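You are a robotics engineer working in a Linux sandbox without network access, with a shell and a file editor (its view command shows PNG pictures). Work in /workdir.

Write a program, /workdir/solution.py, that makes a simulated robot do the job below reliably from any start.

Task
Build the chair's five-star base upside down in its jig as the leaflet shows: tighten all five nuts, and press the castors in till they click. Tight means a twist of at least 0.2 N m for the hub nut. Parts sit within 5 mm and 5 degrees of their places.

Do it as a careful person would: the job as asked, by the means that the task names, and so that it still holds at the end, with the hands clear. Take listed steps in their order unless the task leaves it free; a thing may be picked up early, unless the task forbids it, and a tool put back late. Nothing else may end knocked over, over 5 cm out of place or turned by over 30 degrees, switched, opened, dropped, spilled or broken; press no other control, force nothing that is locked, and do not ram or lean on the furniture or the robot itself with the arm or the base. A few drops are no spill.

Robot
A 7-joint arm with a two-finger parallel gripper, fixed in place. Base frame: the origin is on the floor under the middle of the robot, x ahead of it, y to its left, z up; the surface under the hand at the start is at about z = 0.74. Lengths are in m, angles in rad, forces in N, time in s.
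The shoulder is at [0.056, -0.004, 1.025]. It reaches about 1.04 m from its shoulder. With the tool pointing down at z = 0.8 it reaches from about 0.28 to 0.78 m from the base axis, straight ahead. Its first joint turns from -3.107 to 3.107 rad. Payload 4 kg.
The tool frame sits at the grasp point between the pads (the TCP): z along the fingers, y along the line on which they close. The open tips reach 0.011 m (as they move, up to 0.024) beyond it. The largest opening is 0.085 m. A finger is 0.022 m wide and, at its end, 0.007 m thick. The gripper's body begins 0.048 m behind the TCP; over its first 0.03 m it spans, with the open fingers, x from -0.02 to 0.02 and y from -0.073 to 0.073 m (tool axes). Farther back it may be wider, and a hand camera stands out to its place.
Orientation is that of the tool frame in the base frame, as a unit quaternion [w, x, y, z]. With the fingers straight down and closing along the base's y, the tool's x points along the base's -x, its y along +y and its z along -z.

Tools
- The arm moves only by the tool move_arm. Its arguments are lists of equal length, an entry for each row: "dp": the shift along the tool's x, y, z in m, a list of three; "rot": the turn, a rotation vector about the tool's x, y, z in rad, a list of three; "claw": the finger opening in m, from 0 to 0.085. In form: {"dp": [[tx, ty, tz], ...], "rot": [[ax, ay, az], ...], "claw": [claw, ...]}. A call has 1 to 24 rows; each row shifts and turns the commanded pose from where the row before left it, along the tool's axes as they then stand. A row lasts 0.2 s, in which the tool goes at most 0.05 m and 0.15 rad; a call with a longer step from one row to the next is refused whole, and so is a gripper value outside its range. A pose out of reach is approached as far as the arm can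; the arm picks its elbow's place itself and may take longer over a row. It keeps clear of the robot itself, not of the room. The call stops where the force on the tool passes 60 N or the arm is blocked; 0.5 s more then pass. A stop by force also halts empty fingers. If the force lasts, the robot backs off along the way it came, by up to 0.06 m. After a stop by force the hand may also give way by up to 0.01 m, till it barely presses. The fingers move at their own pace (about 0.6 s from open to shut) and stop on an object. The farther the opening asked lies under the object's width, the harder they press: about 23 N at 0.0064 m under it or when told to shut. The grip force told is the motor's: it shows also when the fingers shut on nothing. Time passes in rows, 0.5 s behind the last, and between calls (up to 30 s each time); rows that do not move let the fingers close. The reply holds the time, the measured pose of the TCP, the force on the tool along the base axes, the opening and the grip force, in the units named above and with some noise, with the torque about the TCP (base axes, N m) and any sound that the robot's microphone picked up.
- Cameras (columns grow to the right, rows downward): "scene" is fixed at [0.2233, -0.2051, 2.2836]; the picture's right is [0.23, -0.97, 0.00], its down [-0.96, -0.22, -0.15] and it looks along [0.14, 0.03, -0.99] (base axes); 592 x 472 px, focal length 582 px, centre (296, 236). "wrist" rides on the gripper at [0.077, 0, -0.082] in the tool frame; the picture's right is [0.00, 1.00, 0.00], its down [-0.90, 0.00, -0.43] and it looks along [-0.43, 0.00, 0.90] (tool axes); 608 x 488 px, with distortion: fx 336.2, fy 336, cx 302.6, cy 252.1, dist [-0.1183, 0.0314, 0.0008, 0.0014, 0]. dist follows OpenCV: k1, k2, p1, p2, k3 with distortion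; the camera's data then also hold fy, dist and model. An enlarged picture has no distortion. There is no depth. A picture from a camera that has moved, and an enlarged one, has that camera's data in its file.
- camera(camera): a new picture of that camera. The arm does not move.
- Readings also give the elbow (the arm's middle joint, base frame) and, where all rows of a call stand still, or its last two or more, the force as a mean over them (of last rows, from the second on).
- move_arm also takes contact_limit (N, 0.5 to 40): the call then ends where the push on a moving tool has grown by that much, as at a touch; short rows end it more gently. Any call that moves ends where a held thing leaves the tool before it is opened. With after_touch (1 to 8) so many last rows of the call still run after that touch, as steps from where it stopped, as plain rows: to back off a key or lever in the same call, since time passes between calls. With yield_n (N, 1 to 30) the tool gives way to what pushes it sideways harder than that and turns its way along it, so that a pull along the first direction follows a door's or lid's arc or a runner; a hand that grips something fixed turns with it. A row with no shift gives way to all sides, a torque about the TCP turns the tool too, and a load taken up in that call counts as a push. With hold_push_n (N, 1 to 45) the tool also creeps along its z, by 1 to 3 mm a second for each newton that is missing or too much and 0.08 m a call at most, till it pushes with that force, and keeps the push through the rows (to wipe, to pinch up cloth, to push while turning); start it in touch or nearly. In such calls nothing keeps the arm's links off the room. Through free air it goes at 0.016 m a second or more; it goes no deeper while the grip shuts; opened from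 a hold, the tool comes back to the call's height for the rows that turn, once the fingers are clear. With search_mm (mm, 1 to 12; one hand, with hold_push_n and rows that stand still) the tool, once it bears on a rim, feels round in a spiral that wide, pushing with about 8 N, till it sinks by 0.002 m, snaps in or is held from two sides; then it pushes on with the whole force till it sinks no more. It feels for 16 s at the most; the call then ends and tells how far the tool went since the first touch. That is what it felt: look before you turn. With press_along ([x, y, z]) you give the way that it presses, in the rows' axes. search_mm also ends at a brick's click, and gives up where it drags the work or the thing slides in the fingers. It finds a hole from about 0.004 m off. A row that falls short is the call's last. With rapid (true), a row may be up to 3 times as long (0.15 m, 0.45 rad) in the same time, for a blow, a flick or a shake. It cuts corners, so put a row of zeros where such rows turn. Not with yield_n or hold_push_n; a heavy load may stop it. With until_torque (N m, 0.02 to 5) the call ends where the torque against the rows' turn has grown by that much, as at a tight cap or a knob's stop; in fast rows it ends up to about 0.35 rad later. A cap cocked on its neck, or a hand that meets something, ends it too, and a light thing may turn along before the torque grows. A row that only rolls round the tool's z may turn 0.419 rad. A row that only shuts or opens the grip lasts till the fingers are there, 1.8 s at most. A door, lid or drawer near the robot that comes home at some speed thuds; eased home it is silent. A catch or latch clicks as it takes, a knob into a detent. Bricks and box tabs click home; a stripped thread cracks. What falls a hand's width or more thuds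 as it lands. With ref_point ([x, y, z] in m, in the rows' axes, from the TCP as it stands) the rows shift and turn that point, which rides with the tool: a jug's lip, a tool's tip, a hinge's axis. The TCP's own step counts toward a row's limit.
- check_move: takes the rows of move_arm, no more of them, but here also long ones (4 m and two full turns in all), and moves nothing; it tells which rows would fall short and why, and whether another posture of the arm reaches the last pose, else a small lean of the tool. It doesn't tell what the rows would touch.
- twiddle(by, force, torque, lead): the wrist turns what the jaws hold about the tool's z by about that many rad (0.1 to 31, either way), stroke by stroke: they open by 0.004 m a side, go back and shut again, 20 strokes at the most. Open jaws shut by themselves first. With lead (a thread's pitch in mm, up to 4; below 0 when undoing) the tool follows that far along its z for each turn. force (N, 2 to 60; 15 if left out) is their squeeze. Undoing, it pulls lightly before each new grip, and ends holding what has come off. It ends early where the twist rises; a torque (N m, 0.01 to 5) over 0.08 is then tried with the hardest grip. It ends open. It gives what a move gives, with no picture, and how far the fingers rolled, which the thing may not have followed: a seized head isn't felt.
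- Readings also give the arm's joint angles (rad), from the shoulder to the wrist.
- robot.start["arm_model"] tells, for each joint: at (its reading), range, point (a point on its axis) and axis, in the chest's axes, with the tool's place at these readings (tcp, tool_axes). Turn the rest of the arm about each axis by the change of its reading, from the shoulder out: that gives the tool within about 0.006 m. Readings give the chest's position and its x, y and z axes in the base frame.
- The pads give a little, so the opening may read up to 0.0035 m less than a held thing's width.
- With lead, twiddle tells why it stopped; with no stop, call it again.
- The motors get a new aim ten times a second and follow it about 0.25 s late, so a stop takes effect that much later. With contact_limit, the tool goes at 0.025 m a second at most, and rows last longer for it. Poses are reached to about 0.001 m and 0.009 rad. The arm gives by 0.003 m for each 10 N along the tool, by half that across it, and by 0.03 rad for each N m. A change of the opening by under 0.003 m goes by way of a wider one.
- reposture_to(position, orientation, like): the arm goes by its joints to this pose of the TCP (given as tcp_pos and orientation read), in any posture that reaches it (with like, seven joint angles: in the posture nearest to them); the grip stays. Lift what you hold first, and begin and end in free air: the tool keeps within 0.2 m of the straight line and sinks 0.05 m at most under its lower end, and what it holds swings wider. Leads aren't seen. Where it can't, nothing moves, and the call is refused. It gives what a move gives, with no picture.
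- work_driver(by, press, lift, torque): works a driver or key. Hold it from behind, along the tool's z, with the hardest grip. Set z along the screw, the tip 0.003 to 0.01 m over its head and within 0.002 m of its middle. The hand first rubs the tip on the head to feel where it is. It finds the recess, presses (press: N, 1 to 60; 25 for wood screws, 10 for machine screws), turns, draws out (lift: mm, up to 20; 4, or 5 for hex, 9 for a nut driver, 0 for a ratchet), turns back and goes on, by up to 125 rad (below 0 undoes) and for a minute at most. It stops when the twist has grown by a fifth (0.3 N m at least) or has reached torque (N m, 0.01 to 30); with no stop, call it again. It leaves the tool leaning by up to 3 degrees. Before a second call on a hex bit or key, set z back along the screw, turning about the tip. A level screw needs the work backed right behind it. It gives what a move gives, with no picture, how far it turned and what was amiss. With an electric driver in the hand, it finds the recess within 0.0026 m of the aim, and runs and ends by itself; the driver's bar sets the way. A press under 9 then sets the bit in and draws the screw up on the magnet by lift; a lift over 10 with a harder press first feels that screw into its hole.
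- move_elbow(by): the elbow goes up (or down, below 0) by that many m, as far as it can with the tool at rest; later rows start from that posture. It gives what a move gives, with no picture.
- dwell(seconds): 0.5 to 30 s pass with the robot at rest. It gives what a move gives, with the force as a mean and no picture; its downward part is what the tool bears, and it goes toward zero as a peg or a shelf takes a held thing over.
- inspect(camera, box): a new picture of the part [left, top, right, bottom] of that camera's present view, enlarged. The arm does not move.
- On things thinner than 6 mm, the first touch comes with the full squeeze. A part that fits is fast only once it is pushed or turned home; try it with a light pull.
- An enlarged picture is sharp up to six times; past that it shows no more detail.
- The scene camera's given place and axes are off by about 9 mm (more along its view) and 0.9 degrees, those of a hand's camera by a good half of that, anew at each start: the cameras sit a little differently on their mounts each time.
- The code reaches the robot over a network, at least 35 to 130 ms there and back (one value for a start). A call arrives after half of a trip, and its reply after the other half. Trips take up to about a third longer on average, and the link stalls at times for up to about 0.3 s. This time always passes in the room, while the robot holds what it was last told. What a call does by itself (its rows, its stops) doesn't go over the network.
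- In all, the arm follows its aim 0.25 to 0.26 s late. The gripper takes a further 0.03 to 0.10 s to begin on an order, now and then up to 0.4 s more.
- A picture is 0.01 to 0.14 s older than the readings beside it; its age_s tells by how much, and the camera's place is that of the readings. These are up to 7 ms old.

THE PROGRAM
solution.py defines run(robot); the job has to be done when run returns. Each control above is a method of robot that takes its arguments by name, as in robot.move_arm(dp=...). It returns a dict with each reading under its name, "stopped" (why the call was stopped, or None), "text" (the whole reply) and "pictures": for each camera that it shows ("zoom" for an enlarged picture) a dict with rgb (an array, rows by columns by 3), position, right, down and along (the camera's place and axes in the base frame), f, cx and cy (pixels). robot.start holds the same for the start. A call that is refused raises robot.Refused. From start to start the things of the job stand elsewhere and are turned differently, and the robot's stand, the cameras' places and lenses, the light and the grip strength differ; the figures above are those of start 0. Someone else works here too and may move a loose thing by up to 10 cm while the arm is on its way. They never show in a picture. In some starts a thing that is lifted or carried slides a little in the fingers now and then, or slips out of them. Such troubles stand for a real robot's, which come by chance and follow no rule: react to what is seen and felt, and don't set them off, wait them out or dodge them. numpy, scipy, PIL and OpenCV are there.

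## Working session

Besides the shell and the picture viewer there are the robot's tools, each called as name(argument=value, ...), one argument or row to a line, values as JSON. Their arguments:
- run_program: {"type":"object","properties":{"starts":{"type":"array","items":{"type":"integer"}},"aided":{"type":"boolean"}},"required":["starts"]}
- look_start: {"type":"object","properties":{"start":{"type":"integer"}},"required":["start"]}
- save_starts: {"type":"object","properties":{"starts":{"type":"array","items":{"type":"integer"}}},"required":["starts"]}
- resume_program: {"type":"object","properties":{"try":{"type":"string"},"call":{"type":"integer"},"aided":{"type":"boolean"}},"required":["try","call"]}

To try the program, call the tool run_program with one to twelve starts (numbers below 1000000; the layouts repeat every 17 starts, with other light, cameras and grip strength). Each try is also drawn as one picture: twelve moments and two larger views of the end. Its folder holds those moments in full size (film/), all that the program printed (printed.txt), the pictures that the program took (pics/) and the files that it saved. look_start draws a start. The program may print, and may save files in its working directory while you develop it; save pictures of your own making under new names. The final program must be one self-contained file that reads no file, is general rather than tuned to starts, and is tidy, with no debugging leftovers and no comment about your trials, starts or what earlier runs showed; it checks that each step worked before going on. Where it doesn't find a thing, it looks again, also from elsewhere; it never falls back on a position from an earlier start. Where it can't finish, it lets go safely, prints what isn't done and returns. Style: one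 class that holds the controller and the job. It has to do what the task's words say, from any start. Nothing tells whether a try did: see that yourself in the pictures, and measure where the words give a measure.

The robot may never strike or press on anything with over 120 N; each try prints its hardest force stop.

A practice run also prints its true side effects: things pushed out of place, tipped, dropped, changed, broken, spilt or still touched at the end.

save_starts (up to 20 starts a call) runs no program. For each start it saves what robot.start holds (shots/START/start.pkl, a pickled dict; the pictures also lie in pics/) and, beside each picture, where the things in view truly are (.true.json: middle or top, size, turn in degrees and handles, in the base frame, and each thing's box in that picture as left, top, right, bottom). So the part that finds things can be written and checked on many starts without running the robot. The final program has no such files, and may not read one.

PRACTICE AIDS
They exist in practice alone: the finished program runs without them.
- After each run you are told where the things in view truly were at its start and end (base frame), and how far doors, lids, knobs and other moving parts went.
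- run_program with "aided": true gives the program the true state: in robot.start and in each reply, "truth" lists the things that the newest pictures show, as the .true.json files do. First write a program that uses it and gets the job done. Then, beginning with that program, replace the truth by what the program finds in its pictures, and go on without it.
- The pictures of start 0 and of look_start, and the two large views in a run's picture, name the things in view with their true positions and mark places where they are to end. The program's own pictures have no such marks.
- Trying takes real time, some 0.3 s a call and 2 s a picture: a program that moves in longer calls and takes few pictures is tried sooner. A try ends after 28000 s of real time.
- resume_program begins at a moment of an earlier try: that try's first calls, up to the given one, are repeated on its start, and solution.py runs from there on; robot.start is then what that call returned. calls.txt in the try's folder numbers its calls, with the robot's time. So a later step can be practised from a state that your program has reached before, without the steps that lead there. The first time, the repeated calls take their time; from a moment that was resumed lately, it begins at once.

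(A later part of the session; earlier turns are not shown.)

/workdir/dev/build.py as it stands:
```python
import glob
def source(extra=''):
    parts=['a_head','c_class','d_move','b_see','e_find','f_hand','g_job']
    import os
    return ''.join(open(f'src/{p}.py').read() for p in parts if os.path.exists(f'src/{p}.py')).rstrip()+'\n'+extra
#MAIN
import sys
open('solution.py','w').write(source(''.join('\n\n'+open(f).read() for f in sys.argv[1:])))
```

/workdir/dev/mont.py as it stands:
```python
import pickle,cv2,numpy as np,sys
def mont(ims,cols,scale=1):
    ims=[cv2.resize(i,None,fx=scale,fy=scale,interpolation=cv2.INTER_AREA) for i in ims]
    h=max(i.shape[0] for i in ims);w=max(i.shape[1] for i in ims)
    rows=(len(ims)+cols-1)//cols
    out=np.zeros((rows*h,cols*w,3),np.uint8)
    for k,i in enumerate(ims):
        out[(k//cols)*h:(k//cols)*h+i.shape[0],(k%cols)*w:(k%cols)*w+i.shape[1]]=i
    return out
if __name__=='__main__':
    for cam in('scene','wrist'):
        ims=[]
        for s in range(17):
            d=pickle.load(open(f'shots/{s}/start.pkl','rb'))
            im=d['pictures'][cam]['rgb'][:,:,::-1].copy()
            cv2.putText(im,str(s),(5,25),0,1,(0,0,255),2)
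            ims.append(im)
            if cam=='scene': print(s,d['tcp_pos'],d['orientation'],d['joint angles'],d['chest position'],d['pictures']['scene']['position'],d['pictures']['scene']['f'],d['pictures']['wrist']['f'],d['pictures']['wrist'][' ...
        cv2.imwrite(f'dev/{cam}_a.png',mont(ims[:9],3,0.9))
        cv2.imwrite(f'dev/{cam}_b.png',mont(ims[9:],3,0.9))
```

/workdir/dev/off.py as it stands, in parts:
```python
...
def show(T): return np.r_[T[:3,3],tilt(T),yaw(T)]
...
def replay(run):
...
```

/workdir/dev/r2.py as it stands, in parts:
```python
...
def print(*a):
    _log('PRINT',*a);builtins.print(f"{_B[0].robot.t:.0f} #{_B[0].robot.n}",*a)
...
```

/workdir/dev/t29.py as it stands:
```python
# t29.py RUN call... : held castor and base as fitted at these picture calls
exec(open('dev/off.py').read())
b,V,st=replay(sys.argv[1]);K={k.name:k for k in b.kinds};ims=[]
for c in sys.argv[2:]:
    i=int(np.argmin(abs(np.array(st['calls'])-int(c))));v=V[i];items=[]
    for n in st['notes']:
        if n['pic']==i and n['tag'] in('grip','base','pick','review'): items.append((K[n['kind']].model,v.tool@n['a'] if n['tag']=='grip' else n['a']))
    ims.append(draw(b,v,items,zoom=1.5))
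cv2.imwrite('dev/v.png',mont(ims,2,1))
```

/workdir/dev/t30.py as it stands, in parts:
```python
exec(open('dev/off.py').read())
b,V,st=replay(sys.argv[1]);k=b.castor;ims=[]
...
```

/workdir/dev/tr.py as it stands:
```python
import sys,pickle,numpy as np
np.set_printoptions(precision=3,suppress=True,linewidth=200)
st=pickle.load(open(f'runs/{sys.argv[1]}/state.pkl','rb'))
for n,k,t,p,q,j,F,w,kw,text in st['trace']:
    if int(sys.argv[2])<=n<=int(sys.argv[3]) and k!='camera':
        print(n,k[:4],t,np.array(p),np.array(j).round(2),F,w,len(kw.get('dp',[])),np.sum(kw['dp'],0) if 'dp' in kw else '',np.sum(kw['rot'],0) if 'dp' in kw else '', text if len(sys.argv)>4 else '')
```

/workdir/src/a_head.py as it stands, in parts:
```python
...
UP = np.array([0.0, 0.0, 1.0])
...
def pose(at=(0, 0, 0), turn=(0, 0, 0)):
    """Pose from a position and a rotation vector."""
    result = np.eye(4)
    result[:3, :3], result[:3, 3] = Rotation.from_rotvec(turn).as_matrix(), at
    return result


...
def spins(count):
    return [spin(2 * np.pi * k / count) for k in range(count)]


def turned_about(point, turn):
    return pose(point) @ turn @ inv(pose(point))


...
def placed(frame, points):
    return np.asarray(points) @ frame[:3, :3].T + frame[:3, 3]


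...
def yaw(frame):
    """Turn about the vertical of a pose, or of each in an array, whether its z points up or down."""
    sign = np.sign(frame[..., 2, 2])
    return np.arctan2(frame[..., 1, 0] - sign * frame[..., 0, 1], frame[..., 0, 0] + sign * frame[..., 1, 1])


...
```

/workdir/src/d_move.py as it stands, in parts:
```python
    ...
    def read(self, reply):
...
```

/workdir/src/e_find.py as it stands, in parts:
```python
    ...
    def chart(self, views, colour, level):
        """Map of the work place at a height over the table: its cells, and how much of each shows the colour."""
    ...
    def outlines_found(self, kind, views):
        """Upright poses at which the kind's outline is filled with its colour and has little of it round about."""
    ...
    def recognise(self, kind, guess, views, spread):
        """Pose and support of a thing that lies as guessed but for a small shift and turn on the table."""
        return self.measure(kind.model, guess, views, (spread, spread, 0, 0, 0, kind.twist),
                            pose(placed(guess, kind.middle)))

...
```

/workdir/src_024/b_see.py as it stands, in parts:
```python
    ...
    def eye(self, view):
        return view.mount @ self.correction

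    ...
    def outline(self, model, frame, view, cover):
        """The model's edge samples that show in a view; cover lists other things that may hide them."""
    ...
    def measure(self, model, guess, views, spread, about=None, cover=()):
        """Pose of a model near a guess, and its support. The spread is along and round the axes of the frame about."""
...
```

```bash
cd /workdir; export OMP_NUM_THREADS=1 OPENBLAS_NUM_THREADS=1; python3 dev/t29.py 029_start13 689 698 744 103; python3 dev/tr.py 029_start13 105 105 x | cut -c1-900;  python3 dev/tr.py 029_start13 699 712 | cut -c1-200
```

```text
105 move 199.6 [0.607 0.302 0.792] [ 0.72  1.02  0.5   1.11 -0.47  1.12 -1.82] [-0.4, 1.6, -0.8] 0.0425 2 [-0.     0.     0.049] [0.    0.003 0.   ] t: 199.6
tcp_pos: [0.6072, 0.3021, 0.7921]
orientation: [-0.002, -0.7, 0.714, -0.003]
force: [-0.4, 1.6, -0.8]
wrist_torque: [-0.01, 0.0, 0.0]
width: 0.0425
grip_force: 0.1
joint angles: [0.724, 1.023, 0.501, 1.107, -0.466, 1.119, -1.822]
elbow: [0.3354, 0.2358, 1.2408]
joints allow a turn about the tool's z of: [1.396, -5.585]
chest position: [0.0, 0.0001, 1.0248]
chest axes: [[1.0, 0.0, 0.0], [0.0, 1.0, 0.0], [0.0, 0.0, 1.0]]
stopped in row 2: the force on the tool changed by as much as was asked; the commanded pose now lies on the row's line, as far along as the tool got
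699 move 1965.8 [0.486 0.12  0.874] [ 0.22  0.55  0.17  1.76 -0.41  0.95 -1.06] [0.0, 0.3, -1.3] 0.0524 2 [0.004 0.001 0.018] [ 0.001 -0.021  0.002] 
700 move 1966.6 [0.486 0.12  0.873] [ 0.21  0.55  0.17  1.76 -0.42  0.94 -1.06] [0.4, -0.1, -1.7] 0.0524 1 [ 0.    -0.     0.001] [ 0.002 -0.002  0.   ] 
701 move 1967.3 [0.486 0.12  0.874] [ 0.21  0.55  0.17  1.76 -0.42  0.95 -1.06] [0.0, 0.0, -1.0] 0.0524 1 [-0. -0. -0.] [-0.001  0.003 -0.005] 
702 move 1968.1 [0.487 0.122 0.873] [ 0.22  0.55  0.17  1.76 -0.41  0.94 -1.07] [0.5, -0.8, -2.2] 0.0524 1 [ 0. -0.  0.] [-0.     0.003  0.001] 
703 move 1968.8 [0.487 0.121 0.873] [ 0.22  0.55  0.17  1.76 -0.41  0.95 -1.07] [0.3, -0.5, -1.7] 0.0524 1 [ 0.001  0.    -0.   ] [ 0.    -0.002  0.   ] 
704 move 1969.6 [0.486 0.12  0.874] [ 0.21  0.55  0.17  1.77 -0.42  0.93 -1.05] [0.0, -0.1, -1.9] 0.0524 1 [-0.  0. -0.] [ 0.002 -0.002  0.   ] 
705 move 1971.7 [0.486 0.121 0.874] [ 0.21  0.55  0.17  1.77 -0.42  0.93 -1.05] [0.1, -0.3, -1.2] 0.0524 8 [0. 0. 0.] [0. 0. 0.] 
706 move 1973.5 [0.487 0.121 0.872] [ 0.22  0.55  0.17  1.76 -0.41  0.94 -1.07] [0.0, -0.2, -1.1] 0.0524 6 [ 0.001 -0.     0.002] [-0.005  0.     0.003] 
707 move 1975.2 [0.487 0.121 0.87 ] [ 0.21  0.56  0.17  1.76 -0.42  0.94 -1.05] [0.4, 0.0, -1.3] 0.0524 6 [0.    0.    0.002] [ 0.002 -0.002  0.   ] 
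708 move 1977.0 [0.487 0.121 0.869] [ 0.21  0.56  0.17  1.76 -0.42  0.93 -1.05] [0.1, 0.0, -0.4] 0.0524 6 [ 0.    -0.     0.001] [0.001 0.002 0.001] 
709 move 1978.7 [0.487 0.12  0.868] [ 0.22  0.56  0.17  1.77 -0.42  0.93 -1.07] [-0.6, 0.0, -1.4] 0.0524 6 [0.    0.    0.001] [0.001 0.002 0.001] 
710 move 1980.5 [0.486 0.12  0.867] [ 0.22  0.56  0.17  1.77 -0.42  0.92 -1.06] [0.2, 0.0, -1.2] 0.0524 6 [ 0.    -0.     0.001] [-0.001 -0.003 -0.004] 
711 move 1981.8 [0.486 0.12  0.867] [ 0.22  0.56  0.17  1.77 -0.42  0.92 -1.06] [-0.1, 0.0, -1.3] 0.0524 4 [0. 0. 0.] [0. 0. 0.] 
712 move 1983.2 [0.486 0.121 0.857] [ 0.21  0.58  0.16  1.78 -0.43  0.9  -1.04] [-0.5, -0.7, -1.8] 0.0524 4 [ 0.003 -0.     0.011] [ 0.    -0.001  0.   ] 
```

View /workdir/dev/v.png

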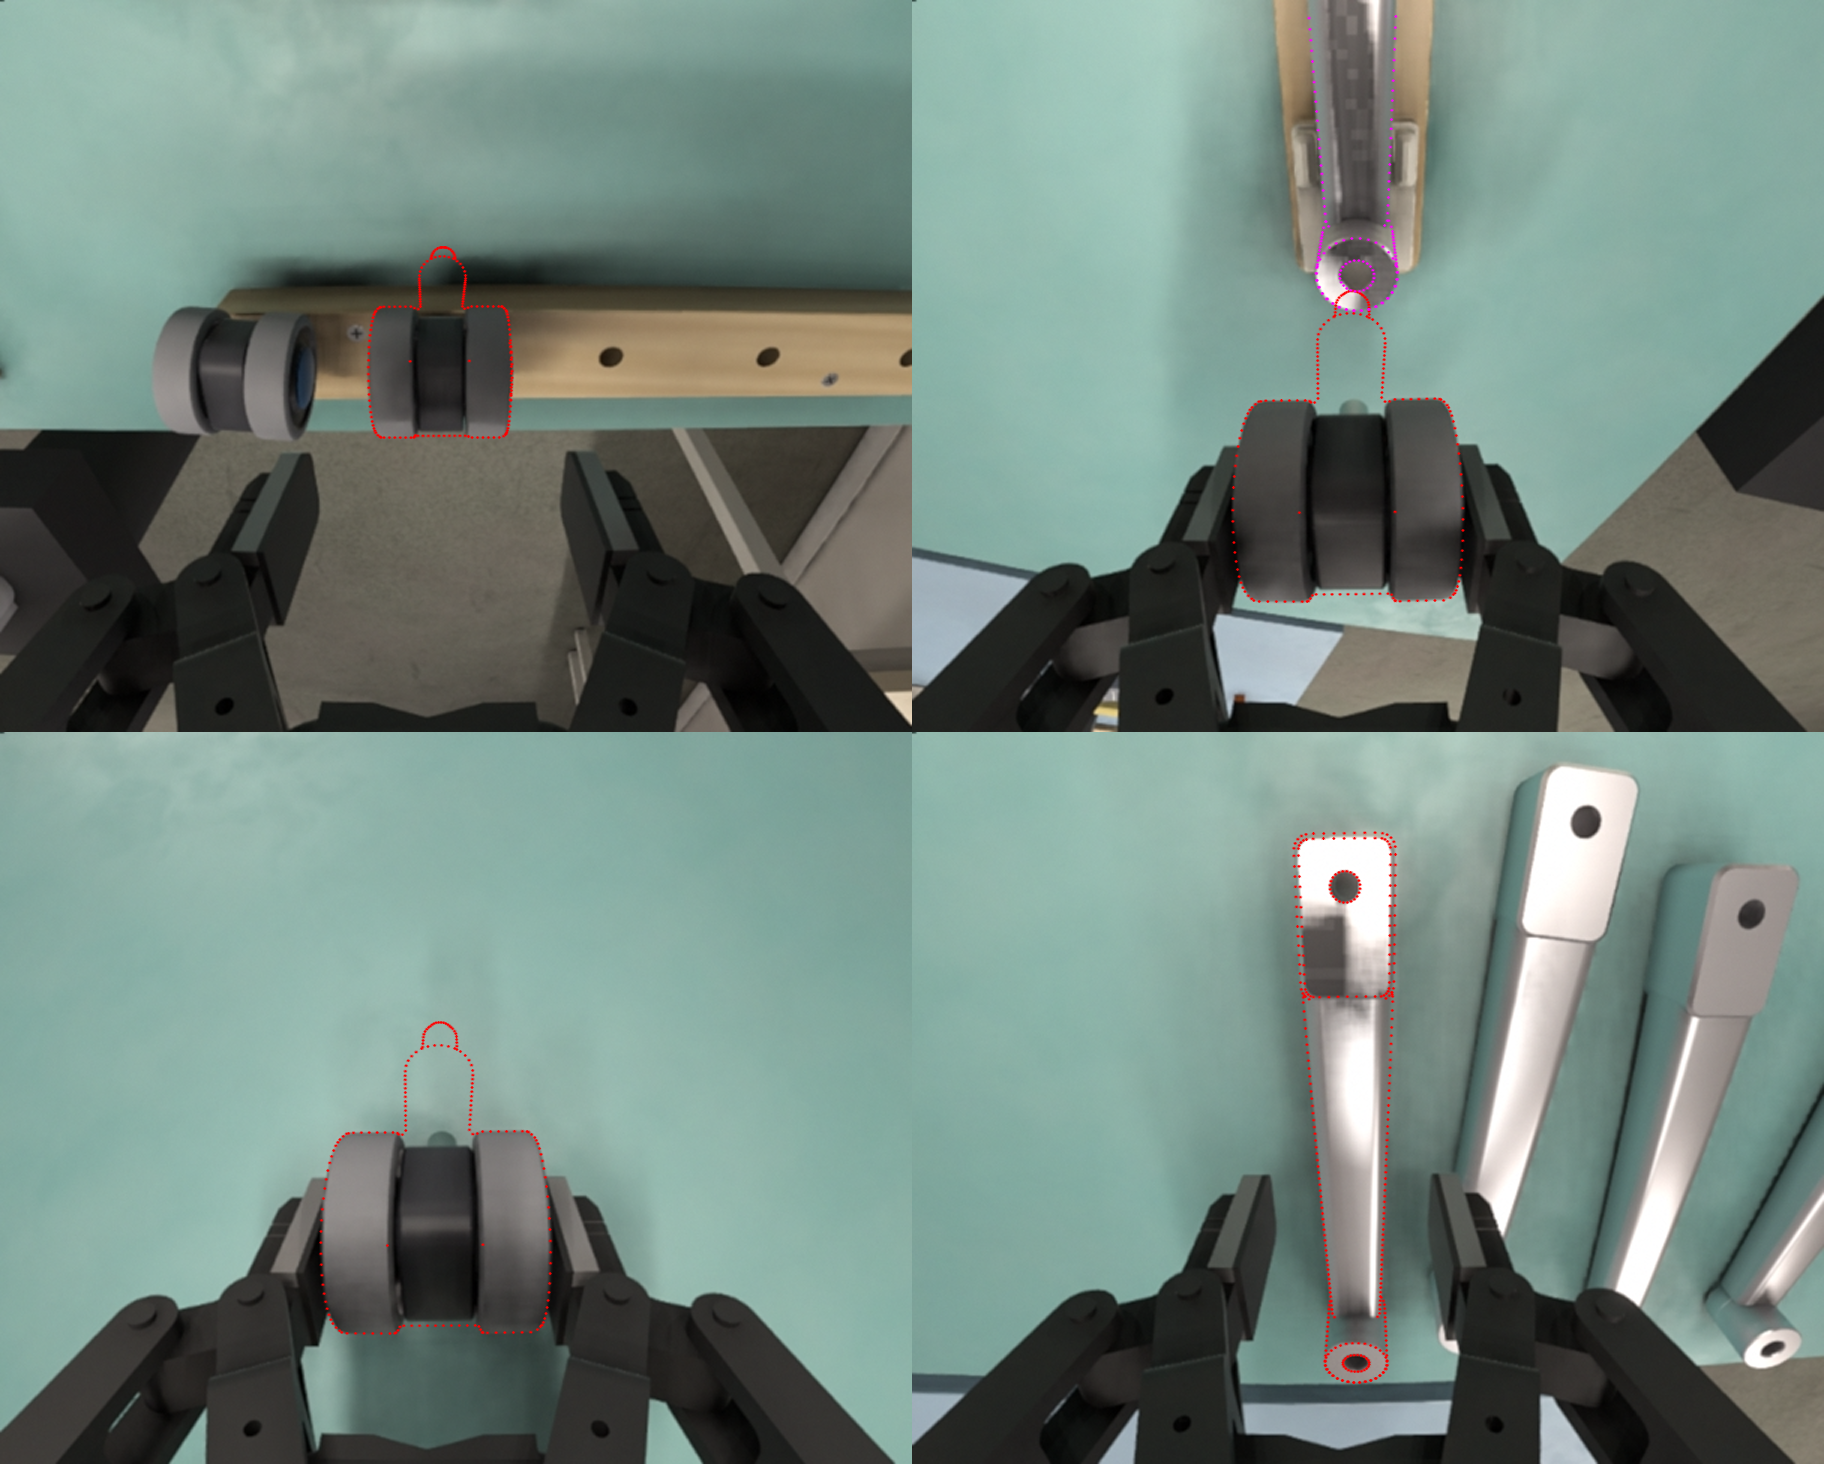

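```bash
cd /workdir; export OMP_NUM_THREADS=1 OPENBLAS_NUM_THREADS=1; cat dev/off.py | head -40
cat > dev/t31.py <<'E'
exec(open('dev/off.py').read())
for run in sys.argv[1:]:
    b,V,st=replay(run);K={k.name:k for k in b.kinds};out=[]
    for n in st['notes']:
        if n['tag']=='pick' and n['kind'] in('castor',):
            kind=K[n['kind']];v=V[n['pic']];fr=n['b'];m=placed(fr,kind.middle);sight=m-b.eye(v)[:3,3]
            s=[b.measure(kind.model,turned_about(m,t)@fr,[v],(.008,.008,0,0,0,kind.twist),pose(m,np.arctan2(sight[1],sight[0])*UP))[1] for t in spins(2)]
            out.append(f"{s[0]:.2f}/{s[1]:.2f}")
    print(run,*out)
E
time python3 dev/t31.py $(cd runs; ls -d 029_* 027_start9 027_start10)
```

```text
"""offline harness: loads pieces of the program with a fake robot"""
import sys,glob,json,pickle,os,time
sys.path.insert(0,'dev')
from mont import mont
import numpy as np,cv2
np.set_printoptions(precision=4,suppress=True,linewidth=200)
exec(open('dev/build.py').read().split('#MAIN')[0]);exec(compile(source(),'solution','exec'))
_s=pickle.load(open('shots/0/start.pkl','rb'))
class Fake:
    start=_s
    def camera(s,camera): return {'pictures':{'wrist':s.d}}
def draw(b,v,items,cover=(),zoom=1):
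    im=cv2.resize(np.ascontiguousarray(v.rgb[:,:,::-1]),None,fx=zoom,fy=zoom,interpolation=cv2.INTER_CUBIC)
    for k,(m,T) in enumerate(items):
        e=b.outline(m,T,v,cover)
        for u in b.project(v,placed(T,e[:,0])): cv2.circle(im,tuple((((u+.5)*zoom-.5)*16).round().astype(int)),12,[(0,0,255),(255,0,255),(0,255,255),(255,0,0)][k%4],-1,cv2.LINE_AA,4)
    return im
def crop(b,v,items,p,r=70,zoom=2):
    u=((b.project(v,np.array(p))+.5)*zoom).astype(int);im=np.pad(draw(b,v,items,zoom=zoom),((r*zoom,)*2,(r*zoom,)*2,(0,0)))
    u=np.clip(u,0,np.array(im.shape[1::-1])-2*r*zoom)
    return np.ascontiguousarray(im[u[1]:u[1]+2*r*zoom,u[0]:u[0]+2*r*zoom])
def show(T): return np.r_[T[:3,3],tilt(T),yaw(T)]
class Views:
    def __init__(s,b,fs,log): s.b,s.fs,s.log,s.c=b,fs,log,{}
    def __len__(s): return len(s.log)
    def __getitem__(s,i):
        if isinstance(i,slice): return [s[k] for k in range(*i.indices(len(s)))]
        if i not in s.c:
            b=s.b;f=s.fs[i];d=json.load(open(f));d['rgb']=cv2.imread(f[:-4]+'png')[:,:,::-1].copy();b.robot.d=d;b.tool,b.width=s.log[i];v=b.picture();v.rgb=d['rgb'];s.c[i]=v
        return s.c[i]
def restore(b,l):
    K={k.name:k for k in (b.jig,b.fittings,b.rack,b.leaflet)+b.kinds}
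    return [thing_of(K[t[0]],t[1],*t[2:]) for t in l]
def replay(run):
    st=pickle.load(open(f'runs/{run}/state.pkl','rb'));b=ChairBase(Fake());b.correction=st['cal'];b.table_tint=st['tint'];b.table=st['jig'][2,3];b.camera_in_tool=st['cam']
    b.note=lambda *a:None
    b.fixed=restore(b,st['fixed']) if 'fixed' in st else [thing_of(b.jig,st['jig']),thing_of(b.fittings,st['jig'])]
    fs=[f for f in sorted(glob.glob(f'runs/{run}/pics/*.json'),key=lambda f:int(os.path.basename(f).split('_')[0])) if '/000_' not in f and 'true' not in f and 'scene' not in f]
    V=Views(b,fs,st['log'])
    if isinstance(st['desk'],tuple):
027_start10 0.72/0.71 0.72/0.26 0.67/0.72 0.72/0.75 0.78/0.23 0.70/0.80 0.71/0.76 0.75/0.75 0.70/0.30 0.79/0.24
027_start9 0.68/0.68 0.80/0.26 0.68/0.72 0.70/0.25 0.65/0.20 0.67/0.77 0.67/0.73 0.66/0.26 0.66/0.21
029_start11 0.65/0.66 0.65/0.65 0.70/0.70 0.72/0.73 0.68/0.72
029_start12 0.69/0.67 0.70/0.73 0.74/0.72 0.72/0.75 0.75/0.75
029_start13 0.69/0.72 0.68/0.75 0.68/0.71 0.49/0.68 0.77/0.22 0.68/0.77
029_start14 0.67/0.69 0.69/0.72 0.72/0.76 0.71/0.74 0.71/0.74
029_start15 0.63/0.67 0.65/0.69 0.68/0.73 0.65/0.72 0.68/0.72
029_start16 0.73/0.79 0.73/0.21 0.79/0.25 0.71/0.74 0.72/0.78 0.71/0.77 0.72/0.78
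029_start17 0.60/0.63 0.64/0.69 0.67/0.72 0.69/0.75 0.71/0.74
029_start18 0.67/0.66 0.69/0.72 0.70/0.74 0.68/0.71 0.70/0.74
029_start19 0.68/0.71 0.73/0.75 0.77/0.74 0.76/0.77 0.77/0.76
029_start20 0.70/0.71 0.70/0.71 0.71/0.75 0.74/0.76 0.73/0.76
real	0m26.127s
user	0m25.642s
sys	0m0.255s
```

```bash
cd /workdir; export OMP_NUM_THREADS=1 OPENBLAS_NUM_THREADS=1
cat > dev/t31.py <<'E'
exec(open('dev/off.py').read())
for run in sys.argv[1:]:
    b,V,st=replay(run);K={k.name:k for k in b.kinds};out=[]
    for n in st['notes']:
        if n['tag']=='pick' and n['kind'] in('castor',):
            kind=K[n['kind']];v=V[n['pic']];fr=n['b'];m=placed(fr,kind.middle);sight=m-b.eye(v)[:3,3]
            s=[b.measure(kind.model,turned_about(m,t)@fr,[v],(.008,.008,0,0,0,kind.twist),pose(m,np.arctan2(sight[1],sight[0])*UP)) for t in spins(2)]
            s=[len(b.outline(kind.model,f,v,()))*(x-.3) for f,x in s]
            out.append(f"{s[0]:.0f}/{s[1]:.0f}")
    rack=[t for t in b.fixed if t.kind is b.rack][0]
    print(run,*out,'  stem y in rack',[round(1000*(inv(rack.frame)@t[1])[1,3]) for t in st['stock'] if t[0]=='castor'])
E
time python3 dev/t31.py $(cd runs; ls -d 029_* 027_start9 027_start10)
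```

```text
027_start10 78/55 77/-8 66/52 77/57 93/-13 85/79 69/57 76/56 84/-1 89/-13   stem y in rack [1, 1, 1, 2, 2]
027_start9 72/55 97/-8 69/53 79/-9 75/-23 70/60 68/56 76/-8 74/-17   stem y in rack [1, 1, 1, 1, 1]Traceback (most recent call last):
  File "/workdir/dev/t31.py", line 10, in <module>
    rack=[t for t in b.fixed if t.kind is b.rack][0]
         ~~~~~~~~~~~~~~~~~~~~~~~~~~~~~~~~~~~~~~~~^^^
IndexError: list index out of range

real	0m8.404s
user	0m8.083s
sys	0m0.189s
```

```bash
cd /workdir; export OMP_NUM_THREADS=1 OPENBLAS_NUM_THREADS=1; grep " stock " runs/029_*/log.txt; sed -i 's/rack=\[t for t in b.fixed if t.kind is b.rack\]\[0\]/rack=([t for t in b.fixed if t.kind is b.rack]+b.fixed)[0]/' dev/t31.py; python3 dev/t31.py $(cd runs; ls -d 029_*)
```

```text
runs/029_start11/log.txt:   81.0 #42 stock ['jig', "jig's fittings", 'leaflet'] [1, 5, 1, 5, 5]
runs/029_start12/log.txt:   60.0 #27 stock ['jig', "jig's fittings", 'leaflet', 'rack'] [1, 5, 1, 5, 5]
runs/029_start13/log.txt:   60.7 #26 stock ['jig', "jig's fittings", 'leaflet', 'rack'] [1, 5, 1, 5, 5]
runs/029_start14/log.txt:   64.6 #27 stock ['jig', "jig's fittings", 'leaflet', 'rack'] [1, 5, 1, 5, 5]
runs/029_start15/log.txt:   63.4 #27 stock ['jig', "jig's fittings", 'leaflet', 'rack'] [1, 5, 1, 5, 5]
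runs/029_start16/log.txt:   55.1 #25 stock ['jig', "jig's fittings", 'leaflet', 'rack'] [1, 5, 1, 5, 5]
runs/029_start17/log.txt:   63.6 #27 stock ['jig', "jig's fittings", 'leaflet', 'rack'] [1, 5, 1, 5, 5]
runs/029_start18/log.txt:   63.0 #27 stock ['jig', "jig's fittings", 'leaflet', 'rack'] [1, 5, 1, 5, 5]
runs/029_start19/log.txt:   55.5 #25 stock ['jig', "jig's fittings", 'leaflet', 'rack'] [1, 5, 1, 5, 5]
runs/029_start20/log.txt:   88.4 #37 stock ['jig', "jig's fittings", 'leaflet', 'rack'] [1, 5, 1, 5, 5]
029_start11 64/44 62/44 70/51 75/55 64/52   stem y in rack [-276, -211, -147, -82, -17]
029_start12 70/49 72/53 73/52 71/56 74/54   stem y in rack [1, 1, 1, 2, 2]
029_start13 74/60 71/58 70/54 34/50 100/-18 70/61   stem y in rack [0, 0, 1, -43, 1]
029_start14 67/53 69/51 72/57 71/55 70/53   stem y in rack [1, 1, 1, 1, 1]
029_start15 62/46 66/51 70/56 64/54 67/54   stem y in rack [1, 1, 2, 2, 2]
029_start16 80/70 94/-19 101/-11 75/58 77/60 74/60 77/62   stem y in rack [1, 1, 2, 2, 2]
029_start17 57/42 62/49 67/55 70/59 73/57   stem y in rack [1, 1, 1, 1, 1]
029_start18 69/49 72/54 71/56 69/53 72/55   stem y in rack [1, 1, 1, 1, 1]
029_start19 70/49 76/56 83/56 81/60 81/58   stem y in rack [1, 1, 1, 1, 1]
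029_start20 75/55 71/51 70/56 77/58 73/58   stem y in rack [1, 1, 1, 1, 1]
```

```bash
cd /workdir; export OMP_NUM_THREADS=1 OPENBLAS_NUM_THREADS=1
cat > dev/t32.py <<'E'
exec(open('dev/off.py').read())
ims=[]
for run in sys.argv[1:]:
    b,V,st=replay(run);rack=[t for t in b.fixed if t.kind is b.rack];b.fixed=[t for t in b.fixed if t.kind is not b.rack];b.loose=[];b.built=[]
    views=V[0:5]
    grid,col=b.chart(views,'wood',b.rack.level)
    g=b.outlines_found(b.rack,views)
    print(run,[ (x[:2,3].round(3),round(yaw(x),2),round(b.recognise(b.rack,x,views,.012)[1],2)) for x in g], show(rack[0].frame) if rack else None)
    ims.append(cv2.cvtColor((np.clip(col,0,1)*255).astype(np.uint8)[::-1,::-1].copy(),cv2.COLOR_GRAY2BGR))
cv2.imwrite('dev/v.png',mont(ims,3,1))
E
python3 dev/t32.py $(cd runs; ls -d 029_*)
```

```text
029_start11 [] None
029_start12 [(array([ 0.31 , -0.524]), np.float64(1.55), np.float32(0.64)), (array([ 0.31 , -0.548]), np.float64(1.55), np.float32(0.6)), (array([ 0.313, -0.455]), np.float64(1.55), np.float32(0.43)), (array([ 0.313, -0.617]), np.float64(1.59), np.float32(0.49))] [ 0.3132 -0.5254  0.7404  0.      1.5699]
029_start13 [(array([ 0.31 , -0.527]), np.float64(1.55), np.float32(0.66)), (array([ 0.31 , -0.548]), np.float64(1.55), np.float32(0.56)), (array([ 0.31 , -0.455]), np.float64(1.55), np.float32(0.43))] [ 0.3113 -0.526   0.7402  0.      1.5683]
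029_start14 [(array([ 0.307, -0.527]), np.float64(1.55), np.float32(0.65)), (array([ 0.307, -0.551]), np.float64(1.55), np.float32(0.56)), (array([ 0.31 , -0.455]), np.float64(1.55), np.float32(0.4)), (array([ 0.31 , -0.617]), np.float64(1.59), np.float32(0.45))] [ 0.3113 -0.5263  0.7397  0.      1.5713]
029_start15 [(array([ 0.313, -0.527]), np.float64(1.55), np.float32(0.57)), (array([ 0.31 , -0.548]), np.float64(1.55), np.float32(0.5)), (array([ 0.313, -0.635]), np.float64(1.59), np.float32(0.43)), (array([ 0.313, -0.455]), np.float64(1.55), np.float32(0.38))] [ 0.3131 -0.5268  0.7403  0.      1.5739]
029_start16 [(array([ 0.313, -0.527]), np.float64(1.55), np.float32(0.68)), (array([ 0.31 , -0.548]), np.float64(1.55), np.float32(0.59)), (array([ 0.313, -0.455]), np.float64(1.55), np.float32(0.43)), (array([ 0.31 , -0.635]), np.float64(1.55), np.float32(0.49))] [ 0.3133 -0.5265  0.7402  0.      1.5703]
029_start17 [(array([ 0.31 , -0.527]), np.float64(1.55), np.float32(0.61)), (array([ 0.31 , -0.551]), np.float64(1.55), np.float32(0.51)), (array([ 0.31 , -0.455]), np.float64(1.55), np.float32(0.39))] [ 0.3119 -0.5264  0.7401  0.      1.5692]
029_start18 [(array([ 0.31 , -0.524]), np.float64(1.55), np.float32(0.62)), (array([ 0.31 , -0.548]), np.float64(1.55), np.float32(0.51)), (array([ 0.313, -0.455]), np.float64(1.55), np.float32(0.4)), (array([ 0.307, -0.635]), np.float64(1.55), np.float32(0.44))] [ 0.3119 -0.5249  0.7403  0.      1.567 ]
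029_start19 [(array([ 0.313, -0.323]), np.float64(1.55), np.float32(0.67)), (array([ 0.313, -0.353]), np.float64(1.55), np.float32(0.56))] [ 0.3123 -0.3255  0.7403  0.      1.5698]
029_start20 [(array([ 0.31 , -0.524]), np.float64(1.55), np.float32(0.63)), (array([ 0.31 , -0.548]), np.float64(1.55), np.float32(0.53)), (array([ 0.313, -0.455]), np.float64(1.55), np.float32(0.4)), (array([ 0.31 , -0.614]), np.float64(1.55), np.float32(0.47))] [ 0.312  -0.5244  0.74    0.      1.5681]
```

View /workdir/dev/v.png

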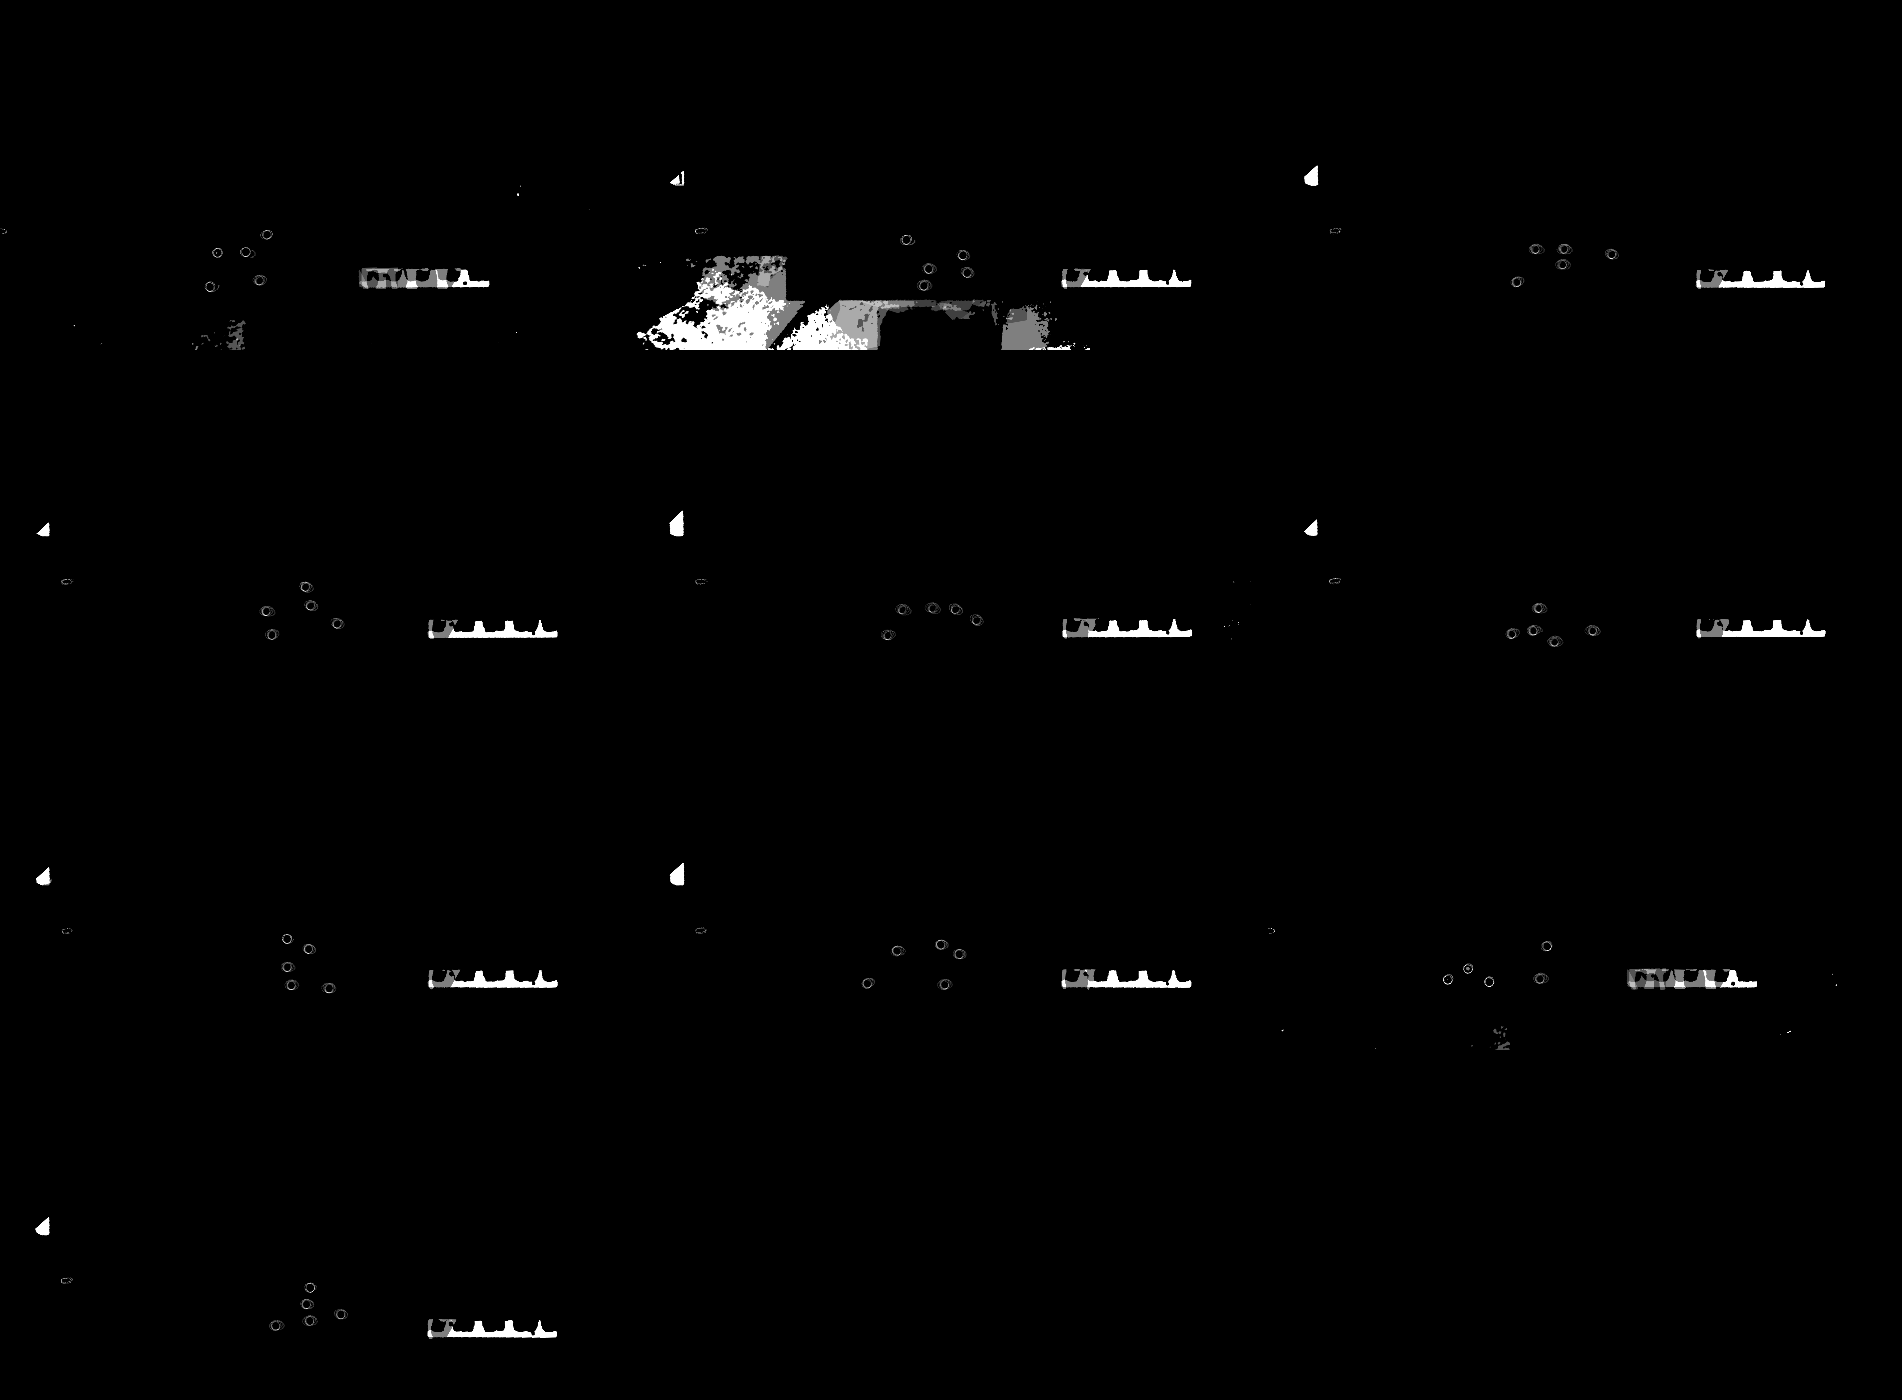

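```bash
cd /workdir; export OMP_NUM_THREADS=1 OPENBLAS_NUM_THREADS=1; head -12 runs/029_start20/log.txt | cut -c1-250; python3 dev/tr.py 029_start20 1 37 | cut -c1-170
```

```text
   26.6 #12 UNTANGLE [ 3.06 -0.82  1.84  0.75  1.05  2.05 -2.08] [0.5891 0.1207 1.1344]
   39.1 #18    -> [0.23 0.26 0.01 1.47 0.   1.41 0.  ]
   88.4 #37 stock ['jig', "jig's fittings", 'leaflet', 'rack'] [1, 5, 1, 5, 5]
  109.7 #40 pick    hub    d [0.1 1.  0. ] r [0. 0. 0.] 0.7 w 0.0720 
  109.7 #40 PLAN hub at [ 0.707 -0.48   0.77 ] att 0 cost 0.04 place 0 pinch [0.    0.    0.032] lean 0.36 -> att 0 at [ 0.575 -0.149  0.782] lean 0.36
  128.5 #54 grip    hub    d [ 1.  -1.   0.4] r [0.003 0.008 0.009] 0.74 w 0.0572 
  141.3 #65 lead    hub    d [ 0.4 -0.3  6.8] r [0.001 0.002 0.001] -0.16 w 0.0572 
  143.1 #66 lead    hub    d [-0.7  0.8  6.9] r [0.001 0.002 0.001] -0.1 w 0.0572 
  145.0 #67 lead    hub    d [ 0.3 -0.7  4.9] r [0.001 0.002 0.001] -0.14 w 0.0572 
  146.8 #68 lead    hub    d [0.5 0.  3.8] r [-0.002 -0.005 -0.001] 0.11 w 0.0572 
  148.7 #69 lead    hub    d [-0.2  0.   2.8] r [-0.002 -0.005 -0.001] -0.06 w 0.0572 
  151.0 #71 low     hub    d [ 0.2 -0.   0.1] r [-0.005  0.    -0.   ] -4.17 w 0.0572 
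1 move 3.6 [ 0.46  -0.01   1.086] [ 2.28 -0.33  2.05  1.52  0.3   1.47  2.9 ] [0.1, -0.4, 1.0] 0.085 0   
2 move 9.4 [ 0.475 -0.231  1.111] [ 2.33 -0.44  2.59  1.16  0.32  1.63  0.42] [0.1, 0.2, -0.2] 0.085 24 [-0.172 -0.001 -0.015] [ 0.054 -0.072  3.031] 
3 move 14.4 [ 0.378 -0.44   1.133] [ 2.08 -0.65  2.64  0.73  0.51  1.87 -1.85] [-1.0, -0.2, 0.4] 0.085 22 [0.132 0.132 0.01 ] [-0.097 -0.014  2.725] 
5 move 16.3 [ 0.379 -0.44   1.133] [ 2.2  -0.63  2.97  0.72  0.3   1.84 -1.74] [0.4, 0.2, -0.2] 0.085 0   
6 move 19.1 [ 0.551 -0.235  1.134] [ 2.56 -0.66  2.56  0.73  0.56  1.88 -1.87] [-0.1, 0.0, 1.0] 0.085 9 [-0.264  0.037 -0.054] [ 0.1   -0.003 -0.489] 
8 move 20.8 [ 0.551 -0.235  1.134] [ 2.64 -0.64  2.82  0.72  0.4   1.85 -1.79] [0.3, 0.3, 0.2] 0.085 0   
9 move 23.4 [0.603 0.031 1.134] [ 3.05 -0.67  2.52  0.72  0.58  1.89 -1.88] [0.1, -0.5, 0.0] 0.085 9 [-0.265  0.039 -0.053] [ 0.096 -0.    -0.491] 
11 move 24.6 [0.603 0.03  1.135] [ 3.04 -0.67  2.52  0.72  0.58  1.89 -1.88] [0.1, -0.4, -0.8] 0.085 0   
12 move 26.6 [0.589 0.121 1.134] [ 3.06 -0.82  1.84  0.75  1.05  2.05 -2.08] [0.2, -1.0, 1.1] 0.085 9 [-0.264  0.039 -0.052] [ 0.1    0.002 -0.495] 
13 move 27.4 [0.589 0.121 1.135] [ 3.06 -0.82  1.84  0.75  1.05  2.05 -2.08] [0.7, 0.0, -0.7] 0.085 1 [ 0. -0.  0.] [ 0. -0.  0.] 
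14 repo 29.9 [0.546 0.013 1.249] [ 2.44 -0.6   1.48  0.92  0.82  1.9  -1.63] [0.1, 0.3, -0.3] 0.085 0   
15 repo 32.0 [0.462 0.008 1.334] [ 1.9  -0.42  1.04  1.06  0.67  1.8  -1.26] [-0.1, 0.0, 0.4] 0.085 0   
16 repo 34.5 [0.424 0.068 1.322] [ 1.27 -0.18  0.66  1.2   0.41  1.66 -0.82] [-0.4, 0.1, 0.6] 0.085 0   
17 repo 36.6 [0.448 0.108 1.214] [ 0.88  0.03  0.46  1.34  0.22  1.53 -0.42] [0.2, 0.1, 0.7] 0.085 0   
18 repo 39.1 [0.47  0.093 1.07 ] [0.23 0.26 0.01 1.47 0.   1.41 0.  ] [0.8, 0.0, 0.0] 0.085 0   
19 move 42.7 [0.521 0.287 1.133] [ 0.76  0.63  0.25  0.72  0.05  1.83 -1.66] [-0.5, -0.2, 0.0] 0.085 14 [-0.02  -0.171 -0.08 ] [-0.102  0.135  1.345] 
21 move 45.5 [0.328 0.475 1.135] [ 1.22  0.63  0.14  0.71  0.13  1.84 -1.7 ] [-0.8, 0.3, 0.1] 0.085 9 [-0.263  0.037 -0.053] [ 0.1    0.003 -0.486] 
23 move 51.8 [ 0.473 -0.117  0.977] [-0.03  0.12  0.28  2.07 -0.08  0.56  0.08] [-0.1, -0.1, -0.8] 0.085 19 [0.34  0.45  0.198] [ 0.079  0.178 -0.346] 
25 move 57.1 [ 0.605 -0.133  0.882] [ 0.14  0.82  0.75  1.33 -0.56  1.21 -2.04] [0.0, 0.6, 0.7] 0.085 21 [ 0.013 -0.084  0.118] [-0.286 -0.109  2.404] 
27 move 60.7 [ 0.566 -0.085  0.886] [ 0.41  0.68  0.65  1.6  -0.12  0.91 -1.3 ] [0.0, -0.9, 0.1] 0.085 13 [-0.02   0.056 -0.01 ] [ 0.166  0.239 -1.196] 
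29 move 65.2 [ 0.605 -0.136  0.961] [-0.15  0.86  0.09  0.84  0.06  1.66  0.53] [-0.6, -0.9, -0.1] 0.085 17 [ 0.056  0.026 -0.066] [ 0.034 -0.29  -1.841] 
31 move 68.4 [ 0.559 -0.19   0.883] [-0.49  0.69 -0.21  1.42  0.15  1.04  1.57] [0.5, -0.3, 0.3] 0.085 11 [-0.056  0.011  0.085] [-0.117  0.21  -1.002] 
33 move 71.6 [ 0.6   -0.181  0.92 ] [-0.56  0.83 -0.47  1.08  0.3   1.38  2.46] [0.5, -0.1, 0.1] 0.085 11 [ 0.003  0.038 -0.038] [ 0.05   0.083 -0.995] 
35 move 84.5 [ 0.461 -0.415  0.977] [-0.71  0.72  0.23  1.03 -0.18  1.44  0.18] [0.3, -0.2, 0.2] 0.085 24 [-0.201  0.034 -0.066] [-0.054  0.011  3.042] 
36 move 88.4 [ 0.317 -0.522  1.014] [-0.82  0.75  0.7   0.97 -0.46  1.56 -1.31] [-0.9, 0.2, 0.7] 0.085 16 [ 0.104  0.12  -0.039] [0.015 0.033 1.965] 
```

save_starts(
  starts=[20,21,22,23,24,25,26,27,28,29,30,31,32,33,34,35,36,37,38,39],
)

```text
shots/20: start.pkl, pics/000_scene.true.json, pics/000_wrist.true.json
shots/21: start.pkl, pics/000_scene.true.json, pics/000_wrist.true.json
shots/22: start.pkl, pics/000_scene.true.json, pics/000_wrist.true.json
shots/23: start.pkl, pics/000_scene.true.json, pics/000_wrist.true.json
shots/24: start.pkl, pics/000_scene.true.json, pics/000_wrist.true.json
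shots/25: start.pkl, pics/000_scene.true.json, pics/000_wrist.true.json
shots/26: start.pkl, pics/000_scene.true.json, pics/000_wrist.true.json
shots/27: start.pkl, pics/000_scene.true.json, pics/000_wrist.true.json
shots/28: start.pkl, pics/000_scene.true.json, pics/000_wrist.true.json
shots/29: start.pkl, pics/000_scene.true.json, pics/000_wrist.true.json
shots/30: start.pkl, pics/000_scene.true.json, pics/000_wrist.true.json
shots/31: start.pkl, pics/000_scene.true.json, pics/000_wrist.true.json
shots/32: start.pkl, pics/000_scene.true.json, pics/000_wrist.true.json
shots/33: start.pkl, pics/000_scene.true.json, pics/000_wrist.true.json
shots/34: start.pkl, pics/000_scene.true.json, pics/000_wrist.true.json
shots/35: start.pkl, pics/000_scene.true.json, pics/000_wrist.true.json
shots/36: start.pkl, pics/000_scene.true.json, pics/000_wrist.true.json
shots/37: start.pkl, pics/000_scene.true.json, pics/000_wrist.true.json
shots/38: start.pkl, pics/000_scene.true.json, pics/000_wrist.true.json
shots/39: start.pkl, pics/000_scene.true.json, pics/000_wrist.true.json
```

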